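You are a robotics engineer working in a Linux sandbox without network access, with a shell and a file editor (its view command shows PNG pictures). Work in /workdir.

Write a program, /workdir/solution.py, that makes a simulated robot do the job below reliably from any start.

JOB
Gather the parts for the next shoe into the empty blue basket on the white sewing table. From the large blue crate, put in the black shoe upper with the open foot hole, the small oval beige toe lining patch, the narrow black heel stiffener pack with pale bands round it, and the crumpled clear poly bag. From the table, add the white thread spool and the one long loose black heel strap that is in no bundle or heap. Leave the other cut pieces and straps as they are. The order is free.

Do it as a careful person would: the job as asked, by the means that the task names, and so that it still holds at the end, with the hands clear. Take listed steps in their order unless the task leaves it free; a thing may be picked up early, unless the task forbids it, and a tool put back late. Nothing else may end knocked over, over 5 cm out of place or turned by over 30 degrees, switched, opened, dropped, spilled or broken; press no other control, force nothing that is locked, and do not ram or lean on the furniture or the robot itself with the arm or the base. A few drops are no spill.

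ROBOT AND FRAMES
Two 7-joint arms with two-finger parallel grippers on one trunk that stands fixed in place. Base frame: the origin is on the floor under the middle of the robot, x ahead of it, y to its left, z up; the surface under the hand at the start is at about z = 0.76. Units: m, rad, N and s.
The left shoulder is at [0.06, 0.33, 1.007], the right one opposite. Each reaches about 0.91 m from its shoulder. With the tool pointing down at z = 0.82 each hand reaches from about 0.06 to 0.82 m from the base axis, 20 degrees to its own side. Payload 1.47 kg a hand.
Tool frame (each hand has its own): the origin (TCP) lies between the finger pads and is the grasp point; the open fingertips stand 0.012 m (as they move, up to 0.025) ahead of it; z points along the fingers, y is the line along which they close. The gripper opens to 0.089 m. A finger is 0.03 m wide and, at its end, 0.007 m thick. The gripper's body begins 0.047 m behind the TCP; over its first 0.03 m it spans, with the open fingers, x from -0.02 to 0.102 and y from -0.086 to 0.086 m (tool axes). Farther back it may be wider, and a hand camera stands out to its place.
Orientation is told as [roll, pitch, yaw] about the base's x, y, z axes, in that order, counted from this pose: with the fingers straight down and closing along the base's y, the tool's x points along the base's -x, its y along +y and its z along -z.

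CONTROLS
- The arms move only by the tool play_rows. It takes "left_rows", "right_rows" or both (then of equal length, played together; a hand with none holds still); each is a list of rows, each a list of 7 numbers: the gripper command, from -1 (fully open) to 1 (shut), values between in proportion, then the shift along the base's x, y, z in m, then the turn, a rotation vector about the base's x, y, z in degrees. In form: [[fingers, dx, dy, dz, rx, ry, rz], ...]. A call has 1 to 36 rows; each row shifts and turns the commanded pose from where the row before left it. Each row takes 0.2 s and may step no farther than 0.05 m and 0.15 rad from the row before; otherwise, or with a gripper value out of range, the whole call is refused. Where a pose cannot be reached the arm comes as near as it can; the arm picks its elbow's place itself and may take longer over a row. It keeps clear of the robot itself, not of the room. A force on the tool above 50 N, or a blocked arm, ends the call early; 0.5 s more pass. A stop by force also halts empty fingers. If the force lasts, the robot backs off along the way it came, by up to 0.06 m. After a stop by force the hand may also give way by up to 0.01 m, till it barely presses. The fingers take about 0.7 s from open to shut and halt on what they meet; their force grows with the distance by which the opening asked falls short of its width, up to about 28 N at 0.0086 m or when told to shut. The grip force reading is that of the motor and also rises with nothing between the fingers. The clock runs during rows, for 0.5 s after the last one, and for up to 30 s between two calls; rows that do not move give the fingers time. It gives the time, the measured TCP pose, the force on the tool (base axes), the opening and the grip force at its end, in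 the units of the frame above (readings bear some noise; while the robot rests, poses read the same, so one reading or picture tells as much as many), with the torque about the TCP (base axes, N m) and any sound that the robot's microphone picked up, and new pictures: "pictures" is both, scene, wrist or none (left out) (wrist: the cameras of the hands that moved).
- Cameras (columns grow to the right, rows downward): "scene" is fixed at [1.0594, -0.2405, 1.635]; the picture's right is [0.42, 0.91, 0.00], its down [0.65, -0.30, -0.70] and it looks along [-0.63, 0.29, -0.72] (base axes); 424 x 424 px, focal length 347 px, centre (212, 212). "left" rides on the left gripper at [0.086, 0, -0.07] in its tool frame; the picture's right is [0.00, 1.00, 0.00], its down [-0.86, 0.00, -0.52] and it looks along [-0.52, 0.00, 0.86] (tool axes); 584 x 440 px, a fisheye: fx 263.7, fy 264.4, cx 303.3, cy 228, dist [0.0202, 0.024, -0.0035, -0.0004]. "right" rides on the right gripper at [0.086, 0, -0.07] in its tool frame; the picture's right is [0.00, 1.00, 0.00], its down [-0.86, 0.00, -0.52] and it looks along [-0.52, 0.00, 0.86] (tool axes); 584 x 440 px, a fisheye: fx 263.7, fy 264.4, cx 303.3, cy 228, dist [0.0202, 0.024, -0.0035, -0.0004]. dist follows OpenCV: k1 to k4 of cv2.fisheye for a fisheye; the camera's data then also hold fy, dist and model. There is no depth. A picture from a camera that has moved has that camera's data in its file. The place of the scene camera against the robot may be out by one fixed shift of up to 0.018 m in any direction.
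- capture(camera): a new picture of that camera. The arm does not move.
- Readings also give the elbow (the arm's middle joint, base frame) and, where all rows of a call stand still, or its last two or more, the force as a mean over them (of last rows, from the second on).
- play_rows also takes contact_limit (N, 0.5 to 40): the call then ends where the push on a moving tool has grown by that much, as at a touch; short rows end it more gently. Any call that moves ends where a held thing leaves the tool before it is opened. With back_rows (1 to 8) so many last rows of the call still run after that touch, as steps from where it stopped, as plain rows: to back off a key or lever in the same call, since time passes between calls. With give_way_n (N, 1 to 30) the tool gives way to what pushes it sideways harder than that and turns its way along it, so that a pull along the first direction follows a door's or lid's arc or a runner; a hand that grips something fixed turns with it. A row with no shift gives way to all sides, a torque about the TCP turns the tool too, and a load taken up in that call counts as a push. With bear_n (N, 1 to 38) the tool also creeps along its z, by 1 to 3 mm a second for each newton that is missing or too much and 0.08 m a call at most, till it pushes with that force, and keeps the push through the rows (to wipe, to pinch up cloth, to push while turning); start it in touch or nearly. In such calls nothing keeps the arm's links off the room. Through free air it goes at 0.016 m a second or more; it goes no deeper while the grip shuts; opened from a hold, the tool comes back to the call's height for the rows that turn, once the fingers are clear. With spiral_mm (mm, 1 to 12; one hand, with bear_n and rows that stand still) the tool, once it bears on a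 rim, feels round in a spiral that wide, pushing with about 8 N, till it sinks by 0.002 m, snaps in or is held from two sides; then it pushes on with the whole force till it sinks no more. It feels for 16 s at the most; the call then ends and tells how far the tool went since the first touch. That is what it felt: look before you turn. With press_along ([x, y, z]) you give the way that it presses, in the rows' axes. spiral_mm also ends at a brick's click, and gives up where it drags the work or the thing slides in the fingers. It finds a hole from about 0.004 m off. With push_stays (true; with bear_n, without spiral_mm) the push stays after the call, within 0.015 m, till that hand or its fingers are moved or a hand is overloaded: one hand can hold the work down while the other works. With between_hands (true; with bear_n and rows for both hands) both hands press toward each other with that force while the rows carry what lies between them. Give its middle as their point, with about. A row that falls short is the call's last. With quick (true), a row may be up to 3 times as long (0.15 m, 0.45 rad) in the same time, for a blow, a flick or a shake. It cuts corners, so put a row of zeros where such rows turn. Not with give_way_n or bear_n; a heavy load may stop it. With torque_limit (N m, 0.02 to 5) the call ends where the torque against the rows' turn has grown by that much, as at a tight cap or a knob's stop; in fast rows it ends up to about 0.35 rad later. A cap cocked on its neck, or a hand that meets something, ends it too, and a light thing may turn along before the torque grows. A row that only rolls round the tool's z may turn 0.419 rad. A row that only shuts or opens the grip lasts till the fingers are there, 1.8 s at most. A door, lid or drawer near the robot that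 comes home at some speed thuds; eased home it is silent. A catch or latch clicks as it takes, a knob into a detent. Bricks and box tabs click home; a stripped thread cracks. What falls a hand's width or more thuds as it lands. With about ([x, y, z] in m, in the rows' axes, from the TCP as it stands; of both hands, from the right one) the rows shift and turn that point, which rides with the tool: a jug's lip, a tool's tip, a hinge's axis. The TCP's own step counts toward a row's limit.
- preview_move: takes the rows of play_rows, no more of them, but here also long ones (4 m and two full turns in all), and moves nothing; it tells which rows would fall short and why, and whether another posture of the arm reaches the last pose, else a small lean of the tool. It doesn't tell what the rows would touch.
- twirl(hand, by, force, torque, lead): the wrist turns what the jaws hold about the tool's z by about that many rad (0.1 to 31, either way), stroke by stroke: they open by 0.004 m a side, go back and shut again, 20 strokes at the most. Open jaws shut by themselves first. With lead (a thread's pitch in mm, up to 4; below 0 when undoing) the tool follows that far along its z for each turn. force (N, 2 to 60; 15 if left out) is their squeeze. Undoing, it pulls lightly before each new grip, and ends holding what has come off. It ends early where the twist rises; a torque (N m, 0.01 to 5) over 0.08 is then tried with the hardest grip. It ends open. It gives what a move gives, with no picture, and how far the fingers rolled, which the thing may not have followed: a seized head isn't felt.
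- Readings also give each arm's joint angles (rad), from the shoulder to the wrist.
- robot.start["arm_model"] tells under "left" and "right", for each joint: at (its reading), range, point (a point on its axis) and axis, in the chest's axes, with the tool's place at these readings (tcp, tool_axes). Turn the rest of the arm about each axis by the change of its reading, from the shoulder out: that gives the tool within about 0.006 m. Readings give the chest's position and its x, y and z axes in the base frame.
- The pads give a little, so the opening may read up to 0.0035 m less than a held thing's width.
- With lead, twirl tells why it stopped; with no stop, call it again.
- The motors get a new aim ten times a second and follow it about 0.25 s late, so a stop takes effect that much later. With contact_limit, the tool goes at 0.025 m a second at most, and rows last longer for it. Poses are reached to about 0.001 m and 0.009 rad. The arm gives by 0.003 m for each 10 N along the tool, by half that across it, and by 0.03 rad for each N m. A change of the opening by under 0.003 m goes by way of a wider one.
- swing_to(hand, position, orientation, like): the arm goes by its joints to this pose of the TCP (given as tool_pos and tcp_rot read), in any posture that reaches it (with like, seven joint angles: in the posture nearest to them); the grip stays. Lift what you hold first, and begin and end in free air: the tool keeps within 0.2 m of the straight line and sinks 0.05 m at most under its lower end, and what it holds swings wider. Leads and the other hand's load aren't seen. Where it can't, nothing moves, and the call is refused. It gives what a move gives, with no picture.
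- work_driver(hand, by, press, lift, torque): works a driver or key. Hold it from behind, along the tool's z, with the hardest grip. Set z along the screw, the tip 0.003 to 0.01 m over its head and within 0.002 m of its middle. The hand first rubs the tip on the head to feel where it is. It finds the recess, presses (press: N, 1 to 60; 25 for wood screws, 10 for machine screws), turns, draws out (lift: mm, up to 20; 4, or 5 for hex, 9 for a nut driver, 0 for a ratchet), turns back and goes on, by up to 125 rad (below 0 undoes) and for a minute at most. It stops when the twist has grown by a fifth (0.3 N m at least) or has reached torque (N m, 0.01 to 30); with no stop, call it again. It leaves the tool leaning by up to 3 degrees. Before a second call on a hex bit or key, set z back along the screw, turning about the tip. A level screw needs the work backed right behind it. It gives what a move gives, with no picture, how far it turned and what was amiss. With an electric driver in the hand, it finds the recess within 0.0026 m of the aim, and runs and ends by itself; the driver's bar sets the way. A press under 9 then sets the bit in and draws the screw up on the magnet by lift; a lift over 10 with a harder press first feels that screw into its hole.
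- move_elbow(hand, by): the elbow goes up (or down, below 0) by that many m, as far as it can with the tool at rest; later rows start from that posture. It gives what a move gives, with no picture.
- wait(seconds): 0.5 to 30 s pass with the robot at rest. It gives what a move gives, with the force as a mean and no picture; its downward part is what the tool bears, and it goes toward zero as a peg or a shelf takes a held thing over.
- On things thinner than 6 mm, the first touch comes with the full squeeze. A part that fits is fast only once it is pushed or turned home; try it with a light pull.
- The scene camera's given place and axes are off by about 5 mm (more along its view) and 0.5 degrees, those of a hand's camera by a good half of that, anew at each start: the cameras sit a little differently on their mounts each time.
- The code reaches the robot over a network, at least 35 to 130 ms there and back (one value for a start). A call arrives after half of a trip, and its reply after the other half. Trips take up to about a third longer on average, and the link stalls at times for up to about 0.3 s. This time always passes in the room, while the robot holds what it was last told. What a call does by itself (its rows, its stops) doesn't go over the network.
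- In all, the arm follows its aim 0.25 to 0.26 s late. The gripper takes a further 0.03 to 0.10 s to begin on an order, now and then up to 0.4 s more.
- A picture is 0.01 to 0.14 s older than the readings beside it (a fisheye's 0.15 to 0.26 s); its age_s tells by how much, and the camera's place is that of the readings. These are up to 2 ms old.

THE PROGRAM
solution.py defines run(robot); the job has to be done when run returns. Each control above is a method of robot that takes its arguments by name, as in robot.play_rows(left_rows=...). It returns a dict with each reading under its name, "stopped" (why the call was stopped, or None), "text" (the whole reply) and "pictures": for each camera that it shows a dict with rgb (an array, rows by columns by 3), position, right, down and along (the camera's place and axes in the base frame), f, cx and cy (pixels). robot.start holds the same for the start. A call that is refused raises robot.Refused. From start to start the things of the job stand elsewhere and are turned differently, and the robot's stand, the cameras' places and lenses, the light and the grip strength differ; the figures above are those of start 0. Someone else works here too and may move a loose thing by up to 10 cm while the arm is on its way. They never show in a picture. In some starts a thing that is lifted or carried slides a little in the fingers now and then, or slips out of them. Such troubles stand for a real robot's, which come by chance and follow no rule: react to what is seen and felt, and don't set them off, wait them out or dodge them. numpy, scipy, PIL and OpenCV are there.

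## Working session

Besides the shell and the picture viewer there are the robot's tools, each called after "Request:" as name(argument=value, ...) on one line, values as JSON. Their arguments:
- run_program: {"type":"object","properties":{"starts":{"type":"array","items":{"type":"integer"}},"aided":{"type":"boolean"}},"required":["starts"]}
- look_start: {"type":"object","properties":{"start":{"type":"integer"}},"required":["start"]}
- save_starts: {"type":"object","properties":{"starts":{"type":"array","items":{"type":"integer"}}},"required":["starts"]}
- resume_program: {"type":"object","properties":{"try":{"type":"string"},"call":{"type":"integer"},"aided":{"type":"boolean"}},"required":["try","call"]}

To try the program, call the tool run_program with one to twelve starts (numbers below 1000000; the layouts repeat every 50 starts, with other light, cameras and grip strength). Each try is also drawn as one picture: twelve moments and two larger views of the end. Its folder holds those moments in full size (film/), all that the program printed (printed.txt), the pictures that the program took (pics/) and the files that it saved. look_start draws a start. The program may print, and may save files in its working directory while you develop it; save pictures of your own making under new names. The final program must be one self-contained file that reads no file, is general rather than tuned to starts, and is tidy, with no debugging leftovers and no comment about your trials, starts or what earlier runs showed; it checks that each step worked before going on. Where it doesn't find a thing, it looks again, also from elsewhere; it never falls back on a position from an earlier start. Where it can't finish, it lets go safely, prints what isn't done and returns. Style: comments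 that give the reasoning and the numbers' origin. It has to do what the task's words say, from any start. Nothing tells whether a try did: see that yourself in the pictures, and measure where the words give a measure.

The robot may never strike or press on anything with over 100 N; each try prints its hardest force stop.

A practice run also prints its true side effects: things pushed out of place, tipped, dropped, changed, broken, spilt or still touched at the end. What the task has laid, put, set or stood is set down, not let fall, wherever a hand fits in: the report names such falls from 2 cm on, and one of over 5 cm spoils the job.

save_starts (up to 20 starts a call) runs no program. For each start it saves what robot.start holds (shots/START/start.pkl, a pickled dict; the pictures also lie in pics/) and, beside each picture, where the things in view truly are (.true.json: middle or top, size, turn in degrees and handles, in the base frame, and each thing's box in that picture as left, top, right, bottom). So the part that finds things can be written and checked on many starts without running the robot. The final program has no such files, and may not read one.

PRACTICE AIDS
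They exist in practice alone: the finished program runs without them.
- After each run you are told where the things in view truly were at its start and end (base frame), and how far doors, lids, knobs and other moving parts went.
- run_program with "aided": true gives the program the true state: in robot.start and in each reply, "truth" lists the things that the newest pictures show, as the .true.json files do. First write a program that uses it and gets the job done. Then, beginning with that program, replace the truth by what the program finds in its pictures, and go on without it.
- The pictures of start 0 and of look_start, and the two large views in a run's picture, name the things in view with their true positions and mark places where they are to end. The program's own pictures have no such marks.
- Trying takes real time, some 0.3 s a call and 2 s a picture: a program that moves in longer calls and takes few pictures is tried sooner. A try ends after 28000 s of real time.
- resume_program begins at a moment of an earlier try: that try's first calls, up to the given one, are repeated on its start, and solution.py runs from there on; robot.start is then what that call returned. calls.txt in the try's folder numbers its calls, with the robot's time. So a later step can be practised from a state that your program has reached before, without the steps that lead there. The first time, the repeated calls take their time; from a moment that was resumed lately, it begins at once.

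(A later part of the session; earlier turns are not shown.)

View /workdir/viz/a.png

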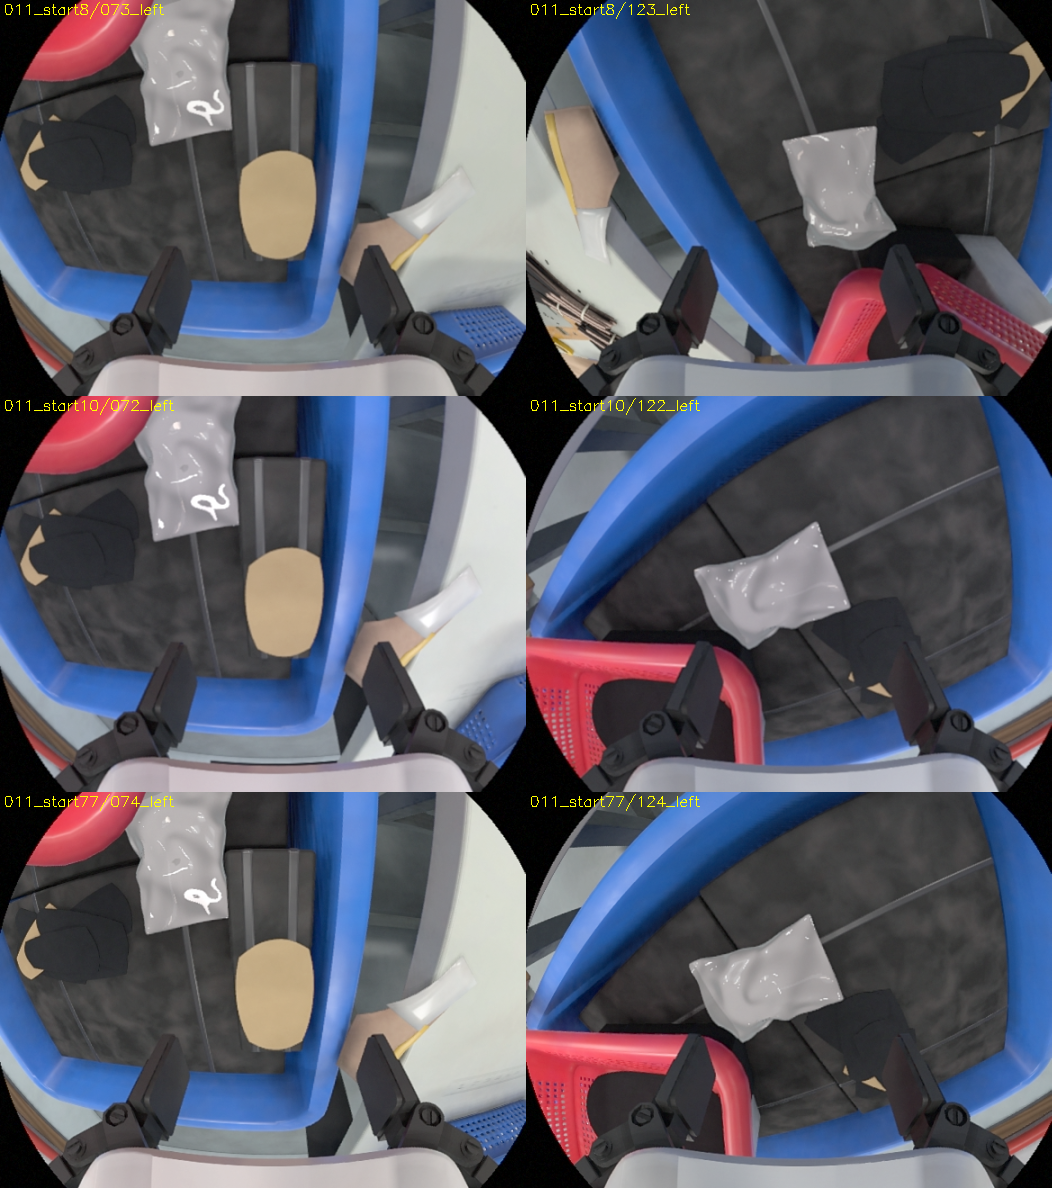

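```bash
cd /workdir && ls && wc -l src/*.py dev/*.py && cat src/a_head.py src/b_arm.py
```

```text
dev
mk0.sh
pics
runs
shots
solution.py
src
start0
viz
   59 src/a_head.py
  170 src/b_arm.py
   95 src/c_room.py
   39 src/e_parts.py
   90 src/f_plan.py
  172 src/g_job.py
   64 dev/aid0.py
   55 dev/base.py
   46 dev/cam.py
   14 dev/ds.py
   37 dev/kin.py
   12 dev/mont.py
   16 dev/plan_test.py
   14 dev/t1.py
    9 dev/t2.py
   20 dev/t3.py
   15 dev/t4.py
    9 dev/t5.py
   16 dev/t6.py
   37 dev/t7.py
   11 dev/t8.py
   12 dev/truth.py
 1012 total
"""Gather the six parts for the next shoe into the blue basket on the sewing table.

Each part goes through the same steps: find it with a hand camera, choose an arm, a grip and
a place in the basket that leave the hand clear of the walls, look once more from just above
it, take it, set it down by touch, and check in a picture that it lies in the basket. One arm
works at a time; the other stands aside and watches the basket, which is light and may move.

Lengths are in m, angles in rad, places in the robot's base frame. The sizes of the parts and
the furniture are measured ones; where they stand is always taken from the pictures.
"""
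from dataclasses import dataclass

import cv2
import numpy as np
from scipy import ndimage, optimize
from scipy.spatial.transform import Rotation

TABLE_Z = 0.76
BASKET_FLOOR_Z, BASKET_RIM_Z = 0.765, 0.867
BASKET_FLOOR, BASKET_MOUTH, BASKET_RIM = (0.1375, 0.0975), (0.165, 0.125), (0.18, 0.14)  # half sizes
CRATE_FLOOR_Z, CRATE_RIM_Z = 0.659, 0.722  # its floor is the top of the boards stacked in it
CRATE_WALL = 0.037  # width of the crate's rim
RED_TOP_Z = 0.825  # the red basket that leans over the crate's far end

TRAVEL_Z = 0.96  # an empty hand's fingertips pass 0.07 over the basket's rim
SWING_Z = 1.0  # a swing by the joints may sink 0.05
OPEN = 0.089
DEG = np.pi / 180
UP = np.array([0.0, 0.0, 1.0])
DOWN = np.diag([-1.0, 1.0, -1.0])  # tool axes at roll = pitch = yaw = 0


class Setback(Exception):
    """A step did not work; the part is looked for again."""


def heading(angle):
    """Level unit vector(s) at this angle from the base's x."""
    return np.stack([np.cos(angle), np.sin(angle)], -1)


def with_z(xy, z):
    xy = np.asarray(xy, float)
    return np.concatenate([xy, np.broadcast_to(z, xy.shape[:-1])[..., None]], -1)


def rotation(vector):
    return Rotation.from_rotvec(vector).as_matrix()


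def about_z(angle):
    return rotation(np.multiply.outer(angle, UP))


def tool_axes(yaw, pitch=0.0):
    """Fingers down; a positive pitch swings their tips toward the side of the hand's camera."""
    return about_z(yaw) @ rotation(np.multiply.outer(pitch, [0.0, 1.0, 0.0])) @ DOWN


# ---------------------------------------------------------------------------------- the arms

def fingertip(gap):
    """How far the fingertips stand ahead of the TCP; measured by touching the table."""
    return float(np.interp(gap, [0, 0.02, 0.04, 0.06, OPEN], [0.0244, 0.0255, 0.024, 0.021, 0.0144]))


def hand_points(gap):
    """Points on the outside of the hand, in tool axes."""
    def box(xs, ys, zs):
        return np.stack(np.meshgrid(xs, ys, zs), -1).reshape(-1, 3)

    def both(y):
        return [-y, y]

    # The fingertips are meant to touch what the part lies on, so their last 0.015 is left out.
    knuckle = np.interp(gap, [0, 0.04, OPEN], [0.052, 0.072, 0.086])
    behind = np.interp(gap, [0, 0.04, OPEN], [0.04, 0.047, 0.06])
    return np.vstack([
        box(both(0.015), both(gap / 2 + 0.008), [fingertip(gap) - 0.015]),
        box(both(0.015), both(gap / 2 + 0.022), [-0.015]),
        box(both(0.018), both(knuckle - 0.012), [0.015 - behind]),
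        box(both(0.018), both(knuckle), [-behind]),
        box([-0.02, 0.033], [-0.052, 0, 0.052], [-0.047, -0.1]),  # body
        box([0.071, 0.104], both(0.017), [-0.052, -0.09]),  # camera
        box([-0.057], both(0.022), [-0.078, -0.115]),  # connector box opposite the camera
        box(both(0.04), both(0.04), [-0.15, -0.2])])  # wrist


class Arm:
    """One arm. Rows count from the commanded pose, so that is what p and axes hold."""

    # From arm_model: joint 6 lies 0.247 behind the TCP and 0.076 beside the tool's axis, and
    # at most 0.649 from the shoulder. The last 0.014 is spared: a straight elbow is slow.
    WRIST_BACK, WRIST_ASIDE, STRETCH = 0.247, 0.076, 0.635
    # Joint 7 ends 5 degrees short of where the camera points at the arm's own shoulder.
    TWIST_MARGIN = 18 * DEG

    def __init__(self, robot, name):
        self.robot, self.name = robot, name
        self.side = 1 if name == "left" else -1
        self.shoulder = np.add(robot.start["chest position"], robot.start["arm_model"][name]["point"][0])
        self.reply = robot.start
        self.fingers = -1.0
        self.settled = False  # whether the arm is in the posture that the figures above assume
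        self.take_measured_pose()

    def reading(self, what):
        return self.reply[f"{self.name}_{what}"]

    def take_measured_pose(self):
        self.p = np.array(self.reading("tool_pos"), float)
        self.axes = Rotation.from_euler("xyz", self.reading("tcp_rot")).as_matrix() @ DOWN

    def bearing(self, p):
        return np.arctan2(p[..., 1] - self.shoulder[1], p[..., 0] - self.shoulder[0])

    def twist(self, p, axes):
        """The hand's yaw counted from the stop of joint 7: 0 to 2 pi."""
        turn = axes @ DOWN
        yaw = np.arctan2(turn[..., 1, 0] - turn[..., 0, 1], turn[..., 0, 0] + turn[..., 1, 1])
        return (yaw - self.bearing(p)) % (2 * np.pi)

    def can_twist(self, p, axes):
        return np.abs(self.twist(p, axes) - np.pi) < np.pi - self.TWIST_MARGIN

    def can_stretch(self, p, axes):
        z = axes[..., 2]
        wrist = p - self.WRIST_BACK * z - self.shoulder
        along = (wrist * z).sum(-1)
        across = np.linalg.norm(wrist - along[..., None] * z, axis=-1)
        return np.hypot(across - self.WRIST_ASIDE, along) <= self.STRETCH

    def leaned(self, p, axes):
        """The axes with the fingers swung outward just enough to reach p, and by how much."""
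        hinge = with_z(heading(self.bearing(p) - np.pi / 2), 0.0)
        lean = np.zeros(p.shape[:-1])
        new = axes
        for _ in range(25):
            short = ~self.can_stretch(p, new)
            if not short.any():
                break
            lean = lean + short * 2 * DEG
            new = rotation(hinge * lean[..., None]) @ axes
        return new, lean

    def play(self, rows, **options):
        """Play rows. True if a touch that was asked for ended them; other stops are setbacks."""
        for first in range(0, len(rows), 36):
            part = np.array(rows[first:first + 36], float)
            self.reply = self.robot.play_rows(**{f"{self.name}_rows": part.tolist()}, **options)
            stopped = self.reply["stopped"]
            short = "out of reach" in self.reply["text"]
            if stopped or short or "bear_n" in options:
                self.take_measured_pose()
            else:
                for row in part:
                    self.p = self.p + row[1:4]
                    self.axes = rotation(row[4:] * DEG) @ self.axes
            if stopped and "contact_limit" in options:
                return True
            if stopped or short:
                self.settled = self.settled and not short
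                raise Setback(stopped or "a pose was out of reach")
        return False

    def rows_through(self, poses, step):
        """Rows along straight lines. The hand turns the way round that spares joint 7's stop."""
        def split(p, axes):
            twist = self.twist(p, axes)
            tilt = axes @ DOWN @ about_z(-twist - self.bearing(p))
            return np.r_[p, twist, Rotation.from_matrix(tilt).as_rotvec()]

        rows, p, axes = [], self.p, self.axes
        for goal in poses:
            start, end = split(p, axes), split(*goal)
            change = end - start
            turn = abs(change[3] + self.bearing(end) - self.bearing(start)) + np.linalg.norm(change[4:])
            count = int(np.ceil(max(np.linalg.norm(change[:3]) / step, turn / 0.12) - 1e-3))
            for state in np.linspace(start, end, count + 1)[1:]:
                new = rotation(state[4:]) @ tool_axes(state[3] + self.bearing(state))
                turned = Rotation.from_matrix(new @ axes.T).as_rotvec()
                rows.append([self.fingers, *(state[:3] - p), *(turned / DEG)])
                p, axes = state[:3], new
        return rows

    def move(self, *poses, step=0.04):
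        """Go through these (position, axes), leaning where the arm is too short for them."""
        self.play(self.rows_through([(p, self.leaned(p, axes)[0]) for p, axes in poses], step))

    def travel(self, p, axes, height=TRAVEL_Z):
        """Up to a safe height, across, and down to the pose."""
        if not self.settled:
            self.swing(with_z(p[:2], max(p[2], SWING_Z)), axes)
        self.move((with_z(self.p[:2], max(self.p[2], height)), self.axes),
                  (with_z(p[:2], max(p[2], height)), axes), (p, axes))

    def swing(self, p, axes):
        """Go by the joints into the elbow-up posture, in which the arm lies in one upright plane."""
        if self.p[2] < SWING_Z - 0.005:
            self.move((with_z(self.p[:2], SWING_Z), self.axes))
        axes = self.leaned(p, axes)[0]
        like = [-self.side * self.bearing(p), 0.3, 0.0, 1.7, 0.0, 1.2, self.twist(p, axes) - np.pi]
        self.reply = self.robot.swing_to(
            hand=self.name, position=p.tolist(), like=[float(q) for q in like],
            orientation=Rotation.from_matrix(axes @ DOWN).as_euler("xyz").tolist())
        self.take_measured_pose()
        if self.reply["stopped"]:
            raise Setback(self.reply["stopped"])
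        self.p, self.axes, self.settled = p, axes, True

    def lower(self, z, limit):
        """Go straight down, slowly, to this height or till the hand feels limit N."""
        goal = with_z(self.p[:2], z)
        return self.play(self.rows_through([(goal, self.axes)], 0.005), contact_limit=limit)

    def set_gap(self, gap):
        """The fingers go there during the next rows."""
        self.fingers = 1 - 2 * gap / OPEN

    def grip(self, gap, rows=1, **options):
        self.set_gap(gap)
        self.play([[self.fingers, 0, 0, 0, 0, 0, 0]] * rows, **options)

    def look(self):
        """A picture at rest: a fisheye's is up to 0.26 s old and the arm follows 0.26 s late."""
        self.play([[self.fingers, 0, 0, 0, 0, 0, 0]], pictures="wrist")
        return Picture(self.reply["pictures"][self.name])
```

```bash
cd /workdir && cat src/c_room.py src/e_parts.py src/f_plan.py
```

```text
# ---------------------------------------------------------------------------------- the room

class Basket:
    def __init__(self, centre, angle):
        self.centre, self.angle = np.array(centre, float), angle

    def to_base(self, uv):
        """From the basket's own axes (u along it, v across it)."""
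        return self.centre + np.asarray(uv) @ about_z(self.angle)[:2, :2].T

    def to_own(self, xy):
        return (np.asarray(xy) - self.centre) @ about_z(self.angle)[:2, :2]

    def outside(self, xy, half, radius=0.03):
        """Distance outside a rounded rectangle of this half size; negative inside it."""
        over = np.abs(self.to_own(xy)) - half + radius
        return np.linalg.norm(np.maximum(over, 0), axis=-1) + np.minimum(over.max(-1), 0) - radius


class Crate:
    """Known by the outer corner of its rim that is nearest to the robot and the table."""
    SIZE = (0.78, 0.572)

    def __init__(self, corner, angle):
        self.corner, self.angle = np.array(corner, float), angle

    def to_base(self, uv):
        return self.corner + np.asarray(uv) @ about_z(self.angle)[:2, :2].T

    def inside(self, xy):
        """Distance inside the rim's outer edge."""
        own = (np.asarray(xy) - self.corner) @ about_z(self.angle)[:2, :2]
        return np.minimum(own, self.SIZE - own).min(-1)


class Room:
    """What stands in the hand's way, as a map of heights."""
    CELL, ORIGIN, SHAPE = 0.004, np.array([0.0, -0.8]), (280, 450)
    LEVELS = np.arange(0.665, 0.88, 0.005)

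    def __init__(self, basket, crate, red, standing):
        cells = self.ORIGIN + self.CELL * np.moveaxis(np.indices(self.SHAPE), 0, -1)
        height = np.full(self.SHAPE, TABLE_Z)
        inside = crate.inside(cells)
        height[inside > -0.02] = CRATE_RIM_Z
        height[inside > CRATE_WALL] = CRATE_FLOOR_Z
        if len(red):
            outline = cv2.convexHull(np.round((red - self.ORIGIN) / self.CELL).astype(np.int32)[:, ::-1])
            height[cv2.fillConvexPoly(np.zeros(self.SHAPE, np.uint8), outline, 1) > 0] = RED_TOP_Z
        flare = np.interp(basket.outside(cells, BASKET_FLOOR), [0, BASKET_MOUTH[0] - BASKET_FLOOR[0]],
                          [BASKET_FLOOR_Z, BASKET_RIM_Z])
        height = np.where(basket.outside(cells, BASKET_RIM) < 0, flare, height)
        for seen in standing:
            height = np.where(seen.covers(cells), np.maximum(height, seen.top), height)
        self.free = np.array([cv2.distanceTransform((height <= z + 1e-6).astype(np.uint8), cv2.DIST_L2, 5)
                              for z in self.LEVELS]).clip(0, 100) * self.CELL

    def clearance(self, points):
        """Level distance from each point to whatever reaches up to its height."""
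        cell = np.round((points[..., :2] - self.ORIGIN) / self.CELL).astype(int).clip(0, np.array(self.SHAPE) - 1)
        level = (np.searchsorted(self.LEVELS, points[..., 2] - 0.002) - 1).clip(0)
        return self.free[level, cell[..., 0], cell[..., 1]]

    def hand_clearance(self, arm, p, axes, gap):
        """The least clearance of the hand on its way straight down to each of these poses."""
        points, least = hand_points(gap), np.inf
        for rise in (0.0, 0.04, 0.08):
            above = p + rise * UP
            turned = np.einsum("nij,kj->nki", arm.leaned(above, axes)[0], points)
            least = np.minimum(least, self.clearance(above[:, None] + turned).min(-1))
        return least


@dataclass
class Seen:
    """Where a part lies: a box standing on the height base."""
    centre: np.ndarray
    angle: float
    length: float
    width: float
    base: float
    top: float

    def to_base(self, uv):
        return self.centre + np.asarray(uv) @ about_z(self.angle)[:2, :2].T

    def covers(self, xy):
        own = (xy - self.centre) @ about_z(self.angle)[:2, :2]
        return (np.abs(own) <= (self.length / 2, self.width / 2)).all(-1)

    def outline(self):
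        grid = np.stack(np.meshgrid(np.linspace(-0.5, 0.5, 7), [-0.5, 0, 0.5]), -1).reshape(-1, 2)
        return self.to_base(grid * (self.length, self.width))


# --------------------------------------------------------------------------------- the parts

@dataclass
class Part:
    name: str
    in_crate: bool  # where the job says that it lies
    gap: float  # opening of the fingers on the way down
    pinches: list  # places to grip: along and across the part from its middle, and the hand's turn
    any_yaw: bool  # False: the fingers have to close across the part
    grip_lean: float  # how far the hand may lean when it takes the part
    tip: float  # how far the part may be tipped when it is set down
    depth: float  # of the TCP below a solid part's top; 0 for a soft part, pinched on its bed
    press: float  # N with which the fingertips bear on that bed while they shut
    spot: tuple  # place in the basket: toward the spool's end, toward the pack's side
    bed: float = 0.0  # height of what lies there already


def steps(limit, step):
    return np.arange(-limit, limit + step / 2, step)


# The basket's floor is 0.275 x 0.195. The pack (0.19 x 0.066) and the spool share one long
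# side and the upper (0.21 x 0.095) takes the other, with the strap under it and the bag on
# it, so that nothing reaches the rim. The spool may stand on the strap, so it comes first.
# The patch lies on the pack and comes along with it: flat on that narrow top it gives the
# fingers no edge to catch. It is gripped by itself only if it then isn't in the basket.
SPOOL = Part("white thread spool", False, 0.075, [(0, 0, 0)], True, 32 * DEG, 2 * DEG, 0.02, 0, (0.1, 0.042))
STRAP = Part("long loose heel strap", False, 0.035, [(u, 0, 0) for u in steps(0.06, 0.01)], False,
             16 * DEG, 24 * DEG, 0, 3, (-0.01, -0.04))
# One finger goes into the foot hole; the wall beside it runs 14 degrees off the upper's axis.
UPPER = Part("shoe upper", True, 0.055, [(-0.018, s * 0.035, s * 14 * DEG) for s in (-1, 1)], False,
             16 * DEG, 24 * DEG, 0, 2, (-0.005, -0.048))
PACK = Part("black heel stiffener pack", True, OPEN, [(0, 0, 0)], False, 16 * DEG, 10 * DEG, 0.003, 0, (-0.035, 0.042))
PATCH = Part("toe lining patch", True, 0.08, [(0, 0, 0)], False, 8 * DEG, 30 * DEG, 0, 8, (0.02, -0.04), 0.025)
BAG = Part("empty poly bag", True, 0.07, [(u, v, 0) for u in steps(0.045, 0.015) for v in steps(0.03, 0.015)],
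           True, 32 * DEG, 30 * DEG, 0, 2, (-0.04, -0.04), 0.025)
PARTS = (SPOOL, STRAP, UPPER, PACK, PATCH, BAG)


# ---------------------------------------------------------------------------------- planning

@dataclass
class Pose:
    p: np.ndarray
    axes: np.ndarray
    cost: float = 0.0


def crowding(clearance):
    """Cost of passing this near to a wall. The basket's place is known to about 0.005."""
    return np.where(clearance < 0.006, np.inf, 4 * (1 - np.minimum(clearance, 0.026) / 0.026) ** 2)


def grips(arm, part, seen, room):
    """The poses in which this arm can take the part, best first."""
    yaws = np.arange(0, 360, 20) * DEG if part.any_yaw else seen.angle + np.array([0, np.pi])
    options = np.array([(u, v, yaw + turn, pitch) for u, v, turn in part.pinches for yaw in yaws
                        for pitch in steps(part.grip_lean, 8 * DEG)])
    axes = tool_axes(options[:, 2], options[:, 3])
    xy = seen.to_base(options[:, :2])
    if part.depth:
        p = with_z(xy, seen.top - part.depth)
    else:
        # It is the fingertips that meet at the pinch; when they lean, their lower corners.
        corner = np.stack([-0.015 * np.sign(options[:, 3].round(6)), 0 * xy[:, 0], 0 * xy[:, 0] + fingertip(part.gap)], -1)
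        p = with_z(xy, seen.base) - np.einsum("nij,nj->ni", axes, corner)
    cost = (np.abs(options[:, 3]) / (16 * DEG)) ** 2 + (np.hypot(*options[:, :2].T) / 0.04) ** 2
    cost += 0.1 * np.abs(arm.twist(p, axes) - np.pi)
    good = arm.can_stretch(p + 0.02 * UP, axes) & arm.can_twist(p, axes)
    p, axes, cost = p[good], axes[good], cost[good]
    if not good.any():
        return []
    # The pack may stand so near a wall that the fingers have to draw it off first.
    raised = p + (0.02 * UP if part is PACK else 0)
    cost += crowding(room.hand_clearance(arm, raised, axes, part.gap))
    return [Pose(p[i], axes[i], cost[i]) for i in np.argsort(cost) if np.isfinite(cost[i])]


def release_gap(part, seen):
    """Opening that frees the part and still fits between the basket's walls."""
    return min(seen.width + 0.014, OPEN) if part.depth else part.gap


def best_place(arm, part, seen, grip, basket, room):
    """The pose in which the part, held like this, lies at its spot in the basket, or None."""
    # The pack's side is the one nearer to the left arm, which alone reaches into the crate
    # and cannot tip the pack much; the spool's end is the farther one for the same reason.
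    lengthwise = np.array([-1, 1]) * np.sign(basket.to_own((0.06, 0.33)))
    turns = np.arange(0, 360, 20) * DEG if part.any_yaw else basket.angle - seen.angle + np.array([0, np.pi])
    options = np.array([(du, dv, turn) for du in steps(0.012, 0.012) for dv in steps(0.016, 0.008) for turn in turns])
    spot = np.multiply(part.spot, lengthwise) + options[:, :2]
    turn = about_z(options[:, 2])
    held = grip.p - with_z(seen.centre, seen.base)
    p = with_z(basket.to_base(spot), BASKET_FLOOR_Z + part.bed) + turn @ held
    axes, lean = arm.leaned(p + 0.02 * UP, turn @ grip.axes)
    cost = (lean / max(part.tip, 10 * DEG)) ** 2 + (np.hypot(*options[:, :2].T) / 0.012) ** 2
    cost += 0.1 * np.abs(arm.twist(p, axes) - arm.twist(grip.p, grip.axes))
    cost += crowding(room.hand_clearance(arm, p, axes, release_gap(part, seen)))
    cost[(lean > part.tip + 1e-6) | ~arm.can_twist(p, axes)] = np.inf
    best = np.argmin(cost)
    return Pose(p[best], axes[best], cost[best]) if np.isfinite(cost[best]) else None


def best_grip(arms, part, seen, basket, room):
    """(arm, grip) that serves best for both taking and placing. The first arm is preferred."""
    best, least = None, np.inf
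    for extra, arm in enumerate(arms):
        for grip in grips(arm, part, seen, room)[:60]:
            if extra + grip.cost >= least:
                break
            place = best_place(arm, part, seen, grip, basket, room)
            if place and extra + grip.cost + place.cost < least:
                best, least = (arm, grip), extra + grip.cost + place.cost
    if best is None:
        raise Setback("no arm can take it from there to the basket")
    return best


def way_out(seen, room):
    """The shortest level shift that draws the part from under the rim of either basket."""
    outline = with_z(seen.outline(), RED_TOP_Z - 0.005)
    for distance in np.arange(0, 0.13, 0.01):
        shifts = with_z(distance * heading(np.arange(0, 360, 15) * DEG), 0.0)
        clear = room.clearance(outline + shifts[:, None]).min(-1)
        if clear.max() > 0.004:
            return shifts[np.argmax(clear)]
    return np.zeros(3)
```

```bash
cd /workdir && cat src/g_job.py dev/aid0.py mk0.sh
```

```text
# ----------------------------------------------------------------------------------- the job

def viewpoint(camera, target):
    """Tool pose that puts the hand's camera at this place with the target in clear view."""
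    sight = np.subtract(target, camera)
    # The camera looks 31 degrees off the fingers' way; aiming 8 degrees short of that puts
    # the target above the part of the picture that the fingers hide.
    axes = tool_axes(np.arctan2(sight[1], sight[0]), 23 * DEG - np.arctan2(np.hypot(*sight[:2]), -sight[2]))
    return camera - axes @ (0.086, 0, -0.07), axes


def alike(p, axes, other_p, other_axes):
    """Whether two poses are within 0.03 and 25 degrees of each other."""
    return np.linalg.norm(p - other_p) < 0.03 and np.trace(axes @ other_axes.T) > 1 + 2 * np.cos(25 * DEG)


class Job:
    def __init__(self, robot):
        self.robot = robot
        self.worker, self.watcher = Arm(robot, "left"), Arm(robot, "right")
        self.basket = self.crate = None
        self.red = np.zeros((0, 2))
        self.taken_at = None  # the pose in which the part now in the hand was gripped

    def room(self):
        return Room(self.basket, self.crate, self.red, [])

    def stand_aside(self, arm):
        """Out of the other arm's way, with the whole basket in view."""
        y = arm.side * max(0.45, arm.side * self.basket.centre[1] + 0.42)
        arm.swing(*viewpoint(np.array([0.3, y, 1.25]), with_z(self.basket.centre, BASKET_RIM_Z)))
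        arm.settled = False  # rows from this close to the shoulder would swivel the elbow

    def employ(self, arm):
        if arm is not self.worker:
            self.stand_aside(self.worker)
            self.worker, self.watcher = self.watcher, self.worker

    def plan(self, part, seen):
        return best_grip((self.worker, self.watcher), part, seen, self.basket, self.room())

    def approach(self, part):
        """Bring a hand over the part. It may have been moved meanwhile, so look from there."""
        seen = self.search(part)
        arm, grip = self.plan(part, seen)
        for _ in range(4):
            self.employ(arm)
            arm.set_gap(OPEN)
            above = with_z(grip.p[:2], seen.top + 0.11)
            arm.travel(above, grip.axes)
            seen = self.see(part, arm.look(), seen) or self.search(part)
            arm, grip = self.plan(part, seen)
            if arm is self.worker and alike(with_z(grip.p[:2], seen.top + 0.11), grip.axes, arm.p, arm.axes):
                return seen, grip
        raise Setback("it was not where it had been seen")

    def take(self, part, seen, grip):
        arm = self.worker
        arm.set_gap(part.gap)
        # Fast to 0.015 over the part's top, then by feel.
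        ready = with_z(grip.p[:2], max(seen.top + fingertip(part.gap), grip.p[2]) + 0.015)
        arm.move((with_z(grip.p[:2], arm.p[2]), grip.axes), (ready, grip.axes), step=0.025)
        if part is PACK:
            self.draw_off_wall(seen)
        if part.depth:
            # Less than 0.01 of the pads on the part is too little to carry it by.
            if arm.lower(grip.p[2], 4) and arm.p[2] - fingertip(seen.width) > seen.top - 0.01:
                raise Setback("a finger met something on the way down")
            arm.grip(0)
            across = arm.axes[:2, 1]
            seen.centre = seen.centre + across * ((arm.p[:2] - seen.centre) @ across)  # the pads centre it
        else:
            arm.lower(grip.p[2] - 0.015, 3)
            arm.grip(0, rows=6, bear_n=part.press)
        self.check_hold(part)
        self.taken_at = Pose(arm.p, arm.axes)
        lifted = arm.p + 0.02 * UP
        out = lifted + way_out(seen, self.room())
        arm.move((lifted, arm.axes), (out, arm.axes), (out + 0.04 * UP, arm.axes), step=0.015)
        self.check_hold(part)

    def draw_off_wall(self, seen):
        """The gap between pack and crate takes a fingertip (0.007) but no whole finger (0.014)."""
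        arm = self.worker
        across = heading(seen.angle + np.pi / 2)
        space = [self.crate.inside(seen.centre + s * across * seen.width / 2) - CRATE_WALL for s in (-1, 1)]
        if self.crate.inside(seen.centre) < 0 or min(space) > 0.025:
            return
        away = with_z(across if space[0] < space[1] else -across, 0.0)
        # The fingertip starts 0.006 off the pack, where a miss puts it on the crate's rounded
        # rim and not on the pack. Bearing down lightly, it slides into the gap.
        arm.move((arm.p + away * (OPEN / 2 - seen.width / 2 - 0.006), arm.axes))
        arm.lower(seen.top, 3)
        arm.play([[arm.fingers, *(away * 0.0006), 0, 0, 0]] * 12, bear_n=3)
        start = arm.p
        arm.move((start + away * 0.014, arm.axes), (start + away * 0.009, arm.axes), step=0.0025)

    def check_hold(self, part):
        # Empty fingers shut to 0.0003; the thinnest hold, the upper's wall, reads 0.0013.
        if self.worker.reading("finger_gap") < (0.02 if part.depth else 0.0007):
            raise Setback("the fingers are empty")

    def put(self, part, seen):
        arm, grip = self.worker, self.taken_at
        # A soft part may hang straight down from the pinch, and even a strap can shove the basket.
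        hang = np.linalg.norm(seen.outline() - grip.p[:2], axis=-1).max()
        height = max(TRAVEL_Z, BASKET_RIM_Z + 0.02 + fingertip(0) + hang)
        for looked in (False, True):
            place = best_place(arm, part, seen, grip, self.basket, self.room())
            if place is None:
                raise Setback("its place in the basket is out of reach")
            # Coming down from over the part's middle lays a hanging end out behind the hand.
            middle = place.axes @ grip.axes.T @ with_z(seen.centre - grip.p[:2], 0.0)
            entry = place.p[:2] + (middle[:2] if part in (STRAP, BAG) else 0)
            arm.travel(with_z(entry, height), place.axes, height)
            self.check_hold(part)
            if not looked:
                self.watch_basket()
        arm.move((with_z(entry, place.p[2] + max(hang - 0.02, 0.06)), place.axes),
                 (place.p + 0.035 * UP, place.axes), step=0.025)
        self.set_down(part, place.p[2], release_gap(part, seen))

    def set_down(self, part, z, gap):
        """Lower till the part rests, let go, and draw the fingers out slowly."""
        arm = self.worker
        arm.lower(z - 0.015, 4 if part is PACK else 2)  # the pack itself weighs 3 N
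        self.check_hold(part)
        if not part.depth:
            arm.move((arm.p + 0.003 * UP, arm.axes))  # so that the opening fingers drag nothing
        arm.grip(gap, rows=4)
        self.taken_at = None
        arm.move((arm.p + 0.04 * UP, arm.axes), (arm.p + 0.075 * UP, arm.axes), step=0.015)

    def recover(self, part):
        """End with an empty hand in free air; a part still held goes back where it lay."""
        arm, grip = self.worker, self.taken_at
        try:
            self.check_hold(part)
            if grip:
                settled, arm.settled = arm.settled, True  # no swing with a load
                arm.travel(grip.p + 0.03 * UP, grip.axes, SWING_Z + 0.05)
                self.set_down(part, grip.p[2], part.gap)
                arm.settled = settled
        except Setback:
            pass
        self.taken_at = None
        arm.grip(part.gap)
        arm.move((with_z(arm.p[:2], max(arm.p[2], TRAVEL_Z)), arm.axes), step=0.025)

    def gather(self, part):
        if part is PATCH and self.lies_in_basket(part):
            return True
        for _ in range(4):
            try:
                seen, grip = self.approach(part)
                self.take(part, seen, grip)
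                self.put(part, seen)
            except Setback as why:
                print(f"{part.name}: {why}")
                self.recover(part)
            if self.lies_in_basket(part):
                return True
        return False

    def do(self):
        self.survey()
        missing = [part.name for part in PARTS if not self.gather(part)]
        print("Not in the basket: " + ", ".join(missing) if missing else "All six parts are in the basket.")


def run(robot):
    Job(robot).do()


# ======== temporary truth stubs + logging
import json,time
LOG=open('log.txt','w');TR=open('truth.jsonl','w');TRUTH={};LABEL=['start']
def log(*a): print(*a,file=LOG,flush=True)
class Picture:
    def __init__(s,d): s.d=d
class Spy:
    def __init__(s,r): s.r=r;s.start=r.start;s.Refused=r.Refused;s.note(r.start)
    def note(s,o):
        for t in o.get('truth',[]): TRUTH[t['name']]=t
        for k,p in (o.get('pictures') or {}).items():
            print(json.dumps(dict(cam=k,label=LABEL[0],position=list(map(float,p['position'])),truth=o.get('truth'))),file=TR,flush=True)
    def __getattr__(s,n):
        def f(**k):
            o=getattr(s.r,n)(**k);s.note(o)
            h='left' if 'left_rows' in k or k.get('hand')=='left' else 'right'
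            if 'time' in o:
                log('%.1f'%o['time'],n[:4],h[0],len(k.get(h+'_rows',[])),{a:b for a,b in k.items() if a in('contact_limit','bear_n','pictures')} or '',np.array(o[h+'_tool_pos']),np.degrees(o[h+'_tcp_rot']).round(),'F',o[h+'_force'],'gap',o[h+'_finger_gap'],o[h+'_grip_force'],'q',np.round(o[h+'_joint angles'],1),(o['stopped'] or '')[:150])
            return o
        return f
def true_seen(part):
    t=TRUTH[part.name];c=np.array(t['centre'])
    if 'corners' in t:
        P=np.array(t['corners']);(cx,cy),(a,b),ang=cv2.minAreaRect((P[:,:2]*1000).astype(np.float32))
        if a<b: a,b,ang=b,a,ang+90
        base=min((CRATE_FLOOR_Z,0.719,TABLE_Z),key=lambda z:abs(z-P[:,2].min()))
        if part is PATCH: a,b=113,67
        if part is UPPER:
            m=[(P[0]+P[1])/2,(P[2]+P[3])/2,(P[1]+P[2])/2,(P[0]+P[3])/2]
            d=max((m[0]-m[1],m[2]-m[3]),key=np.linalg.norm)[:2];mid=P.mean(0)[:2]
            if d@(mid-c[:2])<0:d=-d
            return Seen(mid,np.arctan2(d[1],d[0]),0.21,0.095,base,t['top_z'])
        return Seen(c[:2] if part in(UPPER,STRAP) else np.array([cx,cy])/1000,ang*DEG,a/1000,b/1000,base,t['top_z'])
    s=t['size'];return Seen(c[:2],(t['yaw']+90)*DEG,s[1],s[0],*t['foot_top_z'])
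def true_basket():
    b=TRUTH['blue basket'];return Basket(b['centre'][:2],b['yaw']*DEG)
def overview(self,crate):
    a=self.worker;a.set_gap(OPEN)
    if crate: self.employ(a if a.name=='left' else self.watcher);a=self.worker;a.travel(np.array([0.62,0.36,1.0]),tool_axes(np.pi))
    else: a.travel(np.array([0.60,0.03,1.0]),tool_axes(a.bearing(np.array([0.6,0.03]))+np.pi))
    return a.look()
def survey(self):
    self.basket=true_basket();off=np.array(TRUTH[PACK.name]['centre'][:2])-[0.679,0.247]
    self.crate=Crate(off+(0.41,0.168),0.);self.red=off+np.array([(0.78,0.35),(0.86,0.28),(1.0,0.2),(1.1,0.5),(0.95,0.55)])
    self.stand_aside(self.watcher)
DONE=set()
def search(self,part):
    LABEL[0]='search '+part.name
    if part is not PACK and part is not BAG or part.name in DONE: overview(self,TRUTH[part.name]['centre'][1]>self.crate.corner[1])
    DONE.add(part.name);log('==',part.name,true_seen(part));LABEL[0]='close '+part.name;return true_seen(part)
def see(self,part,pic,seen): log('   close',true_seen(part));return true_seen(part)
def watch_basket(self):
    LABEL[0]='watch';self.robot.capture(camera=self.watcher.name);self.worker.look();self.basket=true_basket();log('   basket',self.basket.centre,self.basket.angle/DEG)
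def lies_in_basket(self,part):
    LABEL[0]='check '+part.name;a=self.worker
    yaw=np.clip(a.twist(a.p,a.axes),1.0,2*np.pi-1.0)+a.bearing(self.basket.centre);a.set_gap(OPEN)
    a.travel(with_z(self.basket.centre+0.03*heading(yaw),1.0),tool_axes(yaw));a.look()
    self.basket=true_basket();t=TRUTH[part.name];log('   ->',self.basket.to_own(t['centre'][:2]).round(3),{k:v for k,v in t.items() if k not in('box','name')})
    return self.basket.outside(np.array(t['centre'][:2]),BASKET_MOUTH)<0
for f in (survey,search,see,watch_basket,lies_in_basket): setattr(Job,f.__name__,f)
def run(robot):
    t=time.time();Job(Spy(robot)).do();print('wall %.0f'%(time.time()-t))
cat src/a_head.py src/b_arm.py src/c_room.py src/e_parts.py src/f_plan.py src/g_job.py dev/aid0.py > solution.py
```

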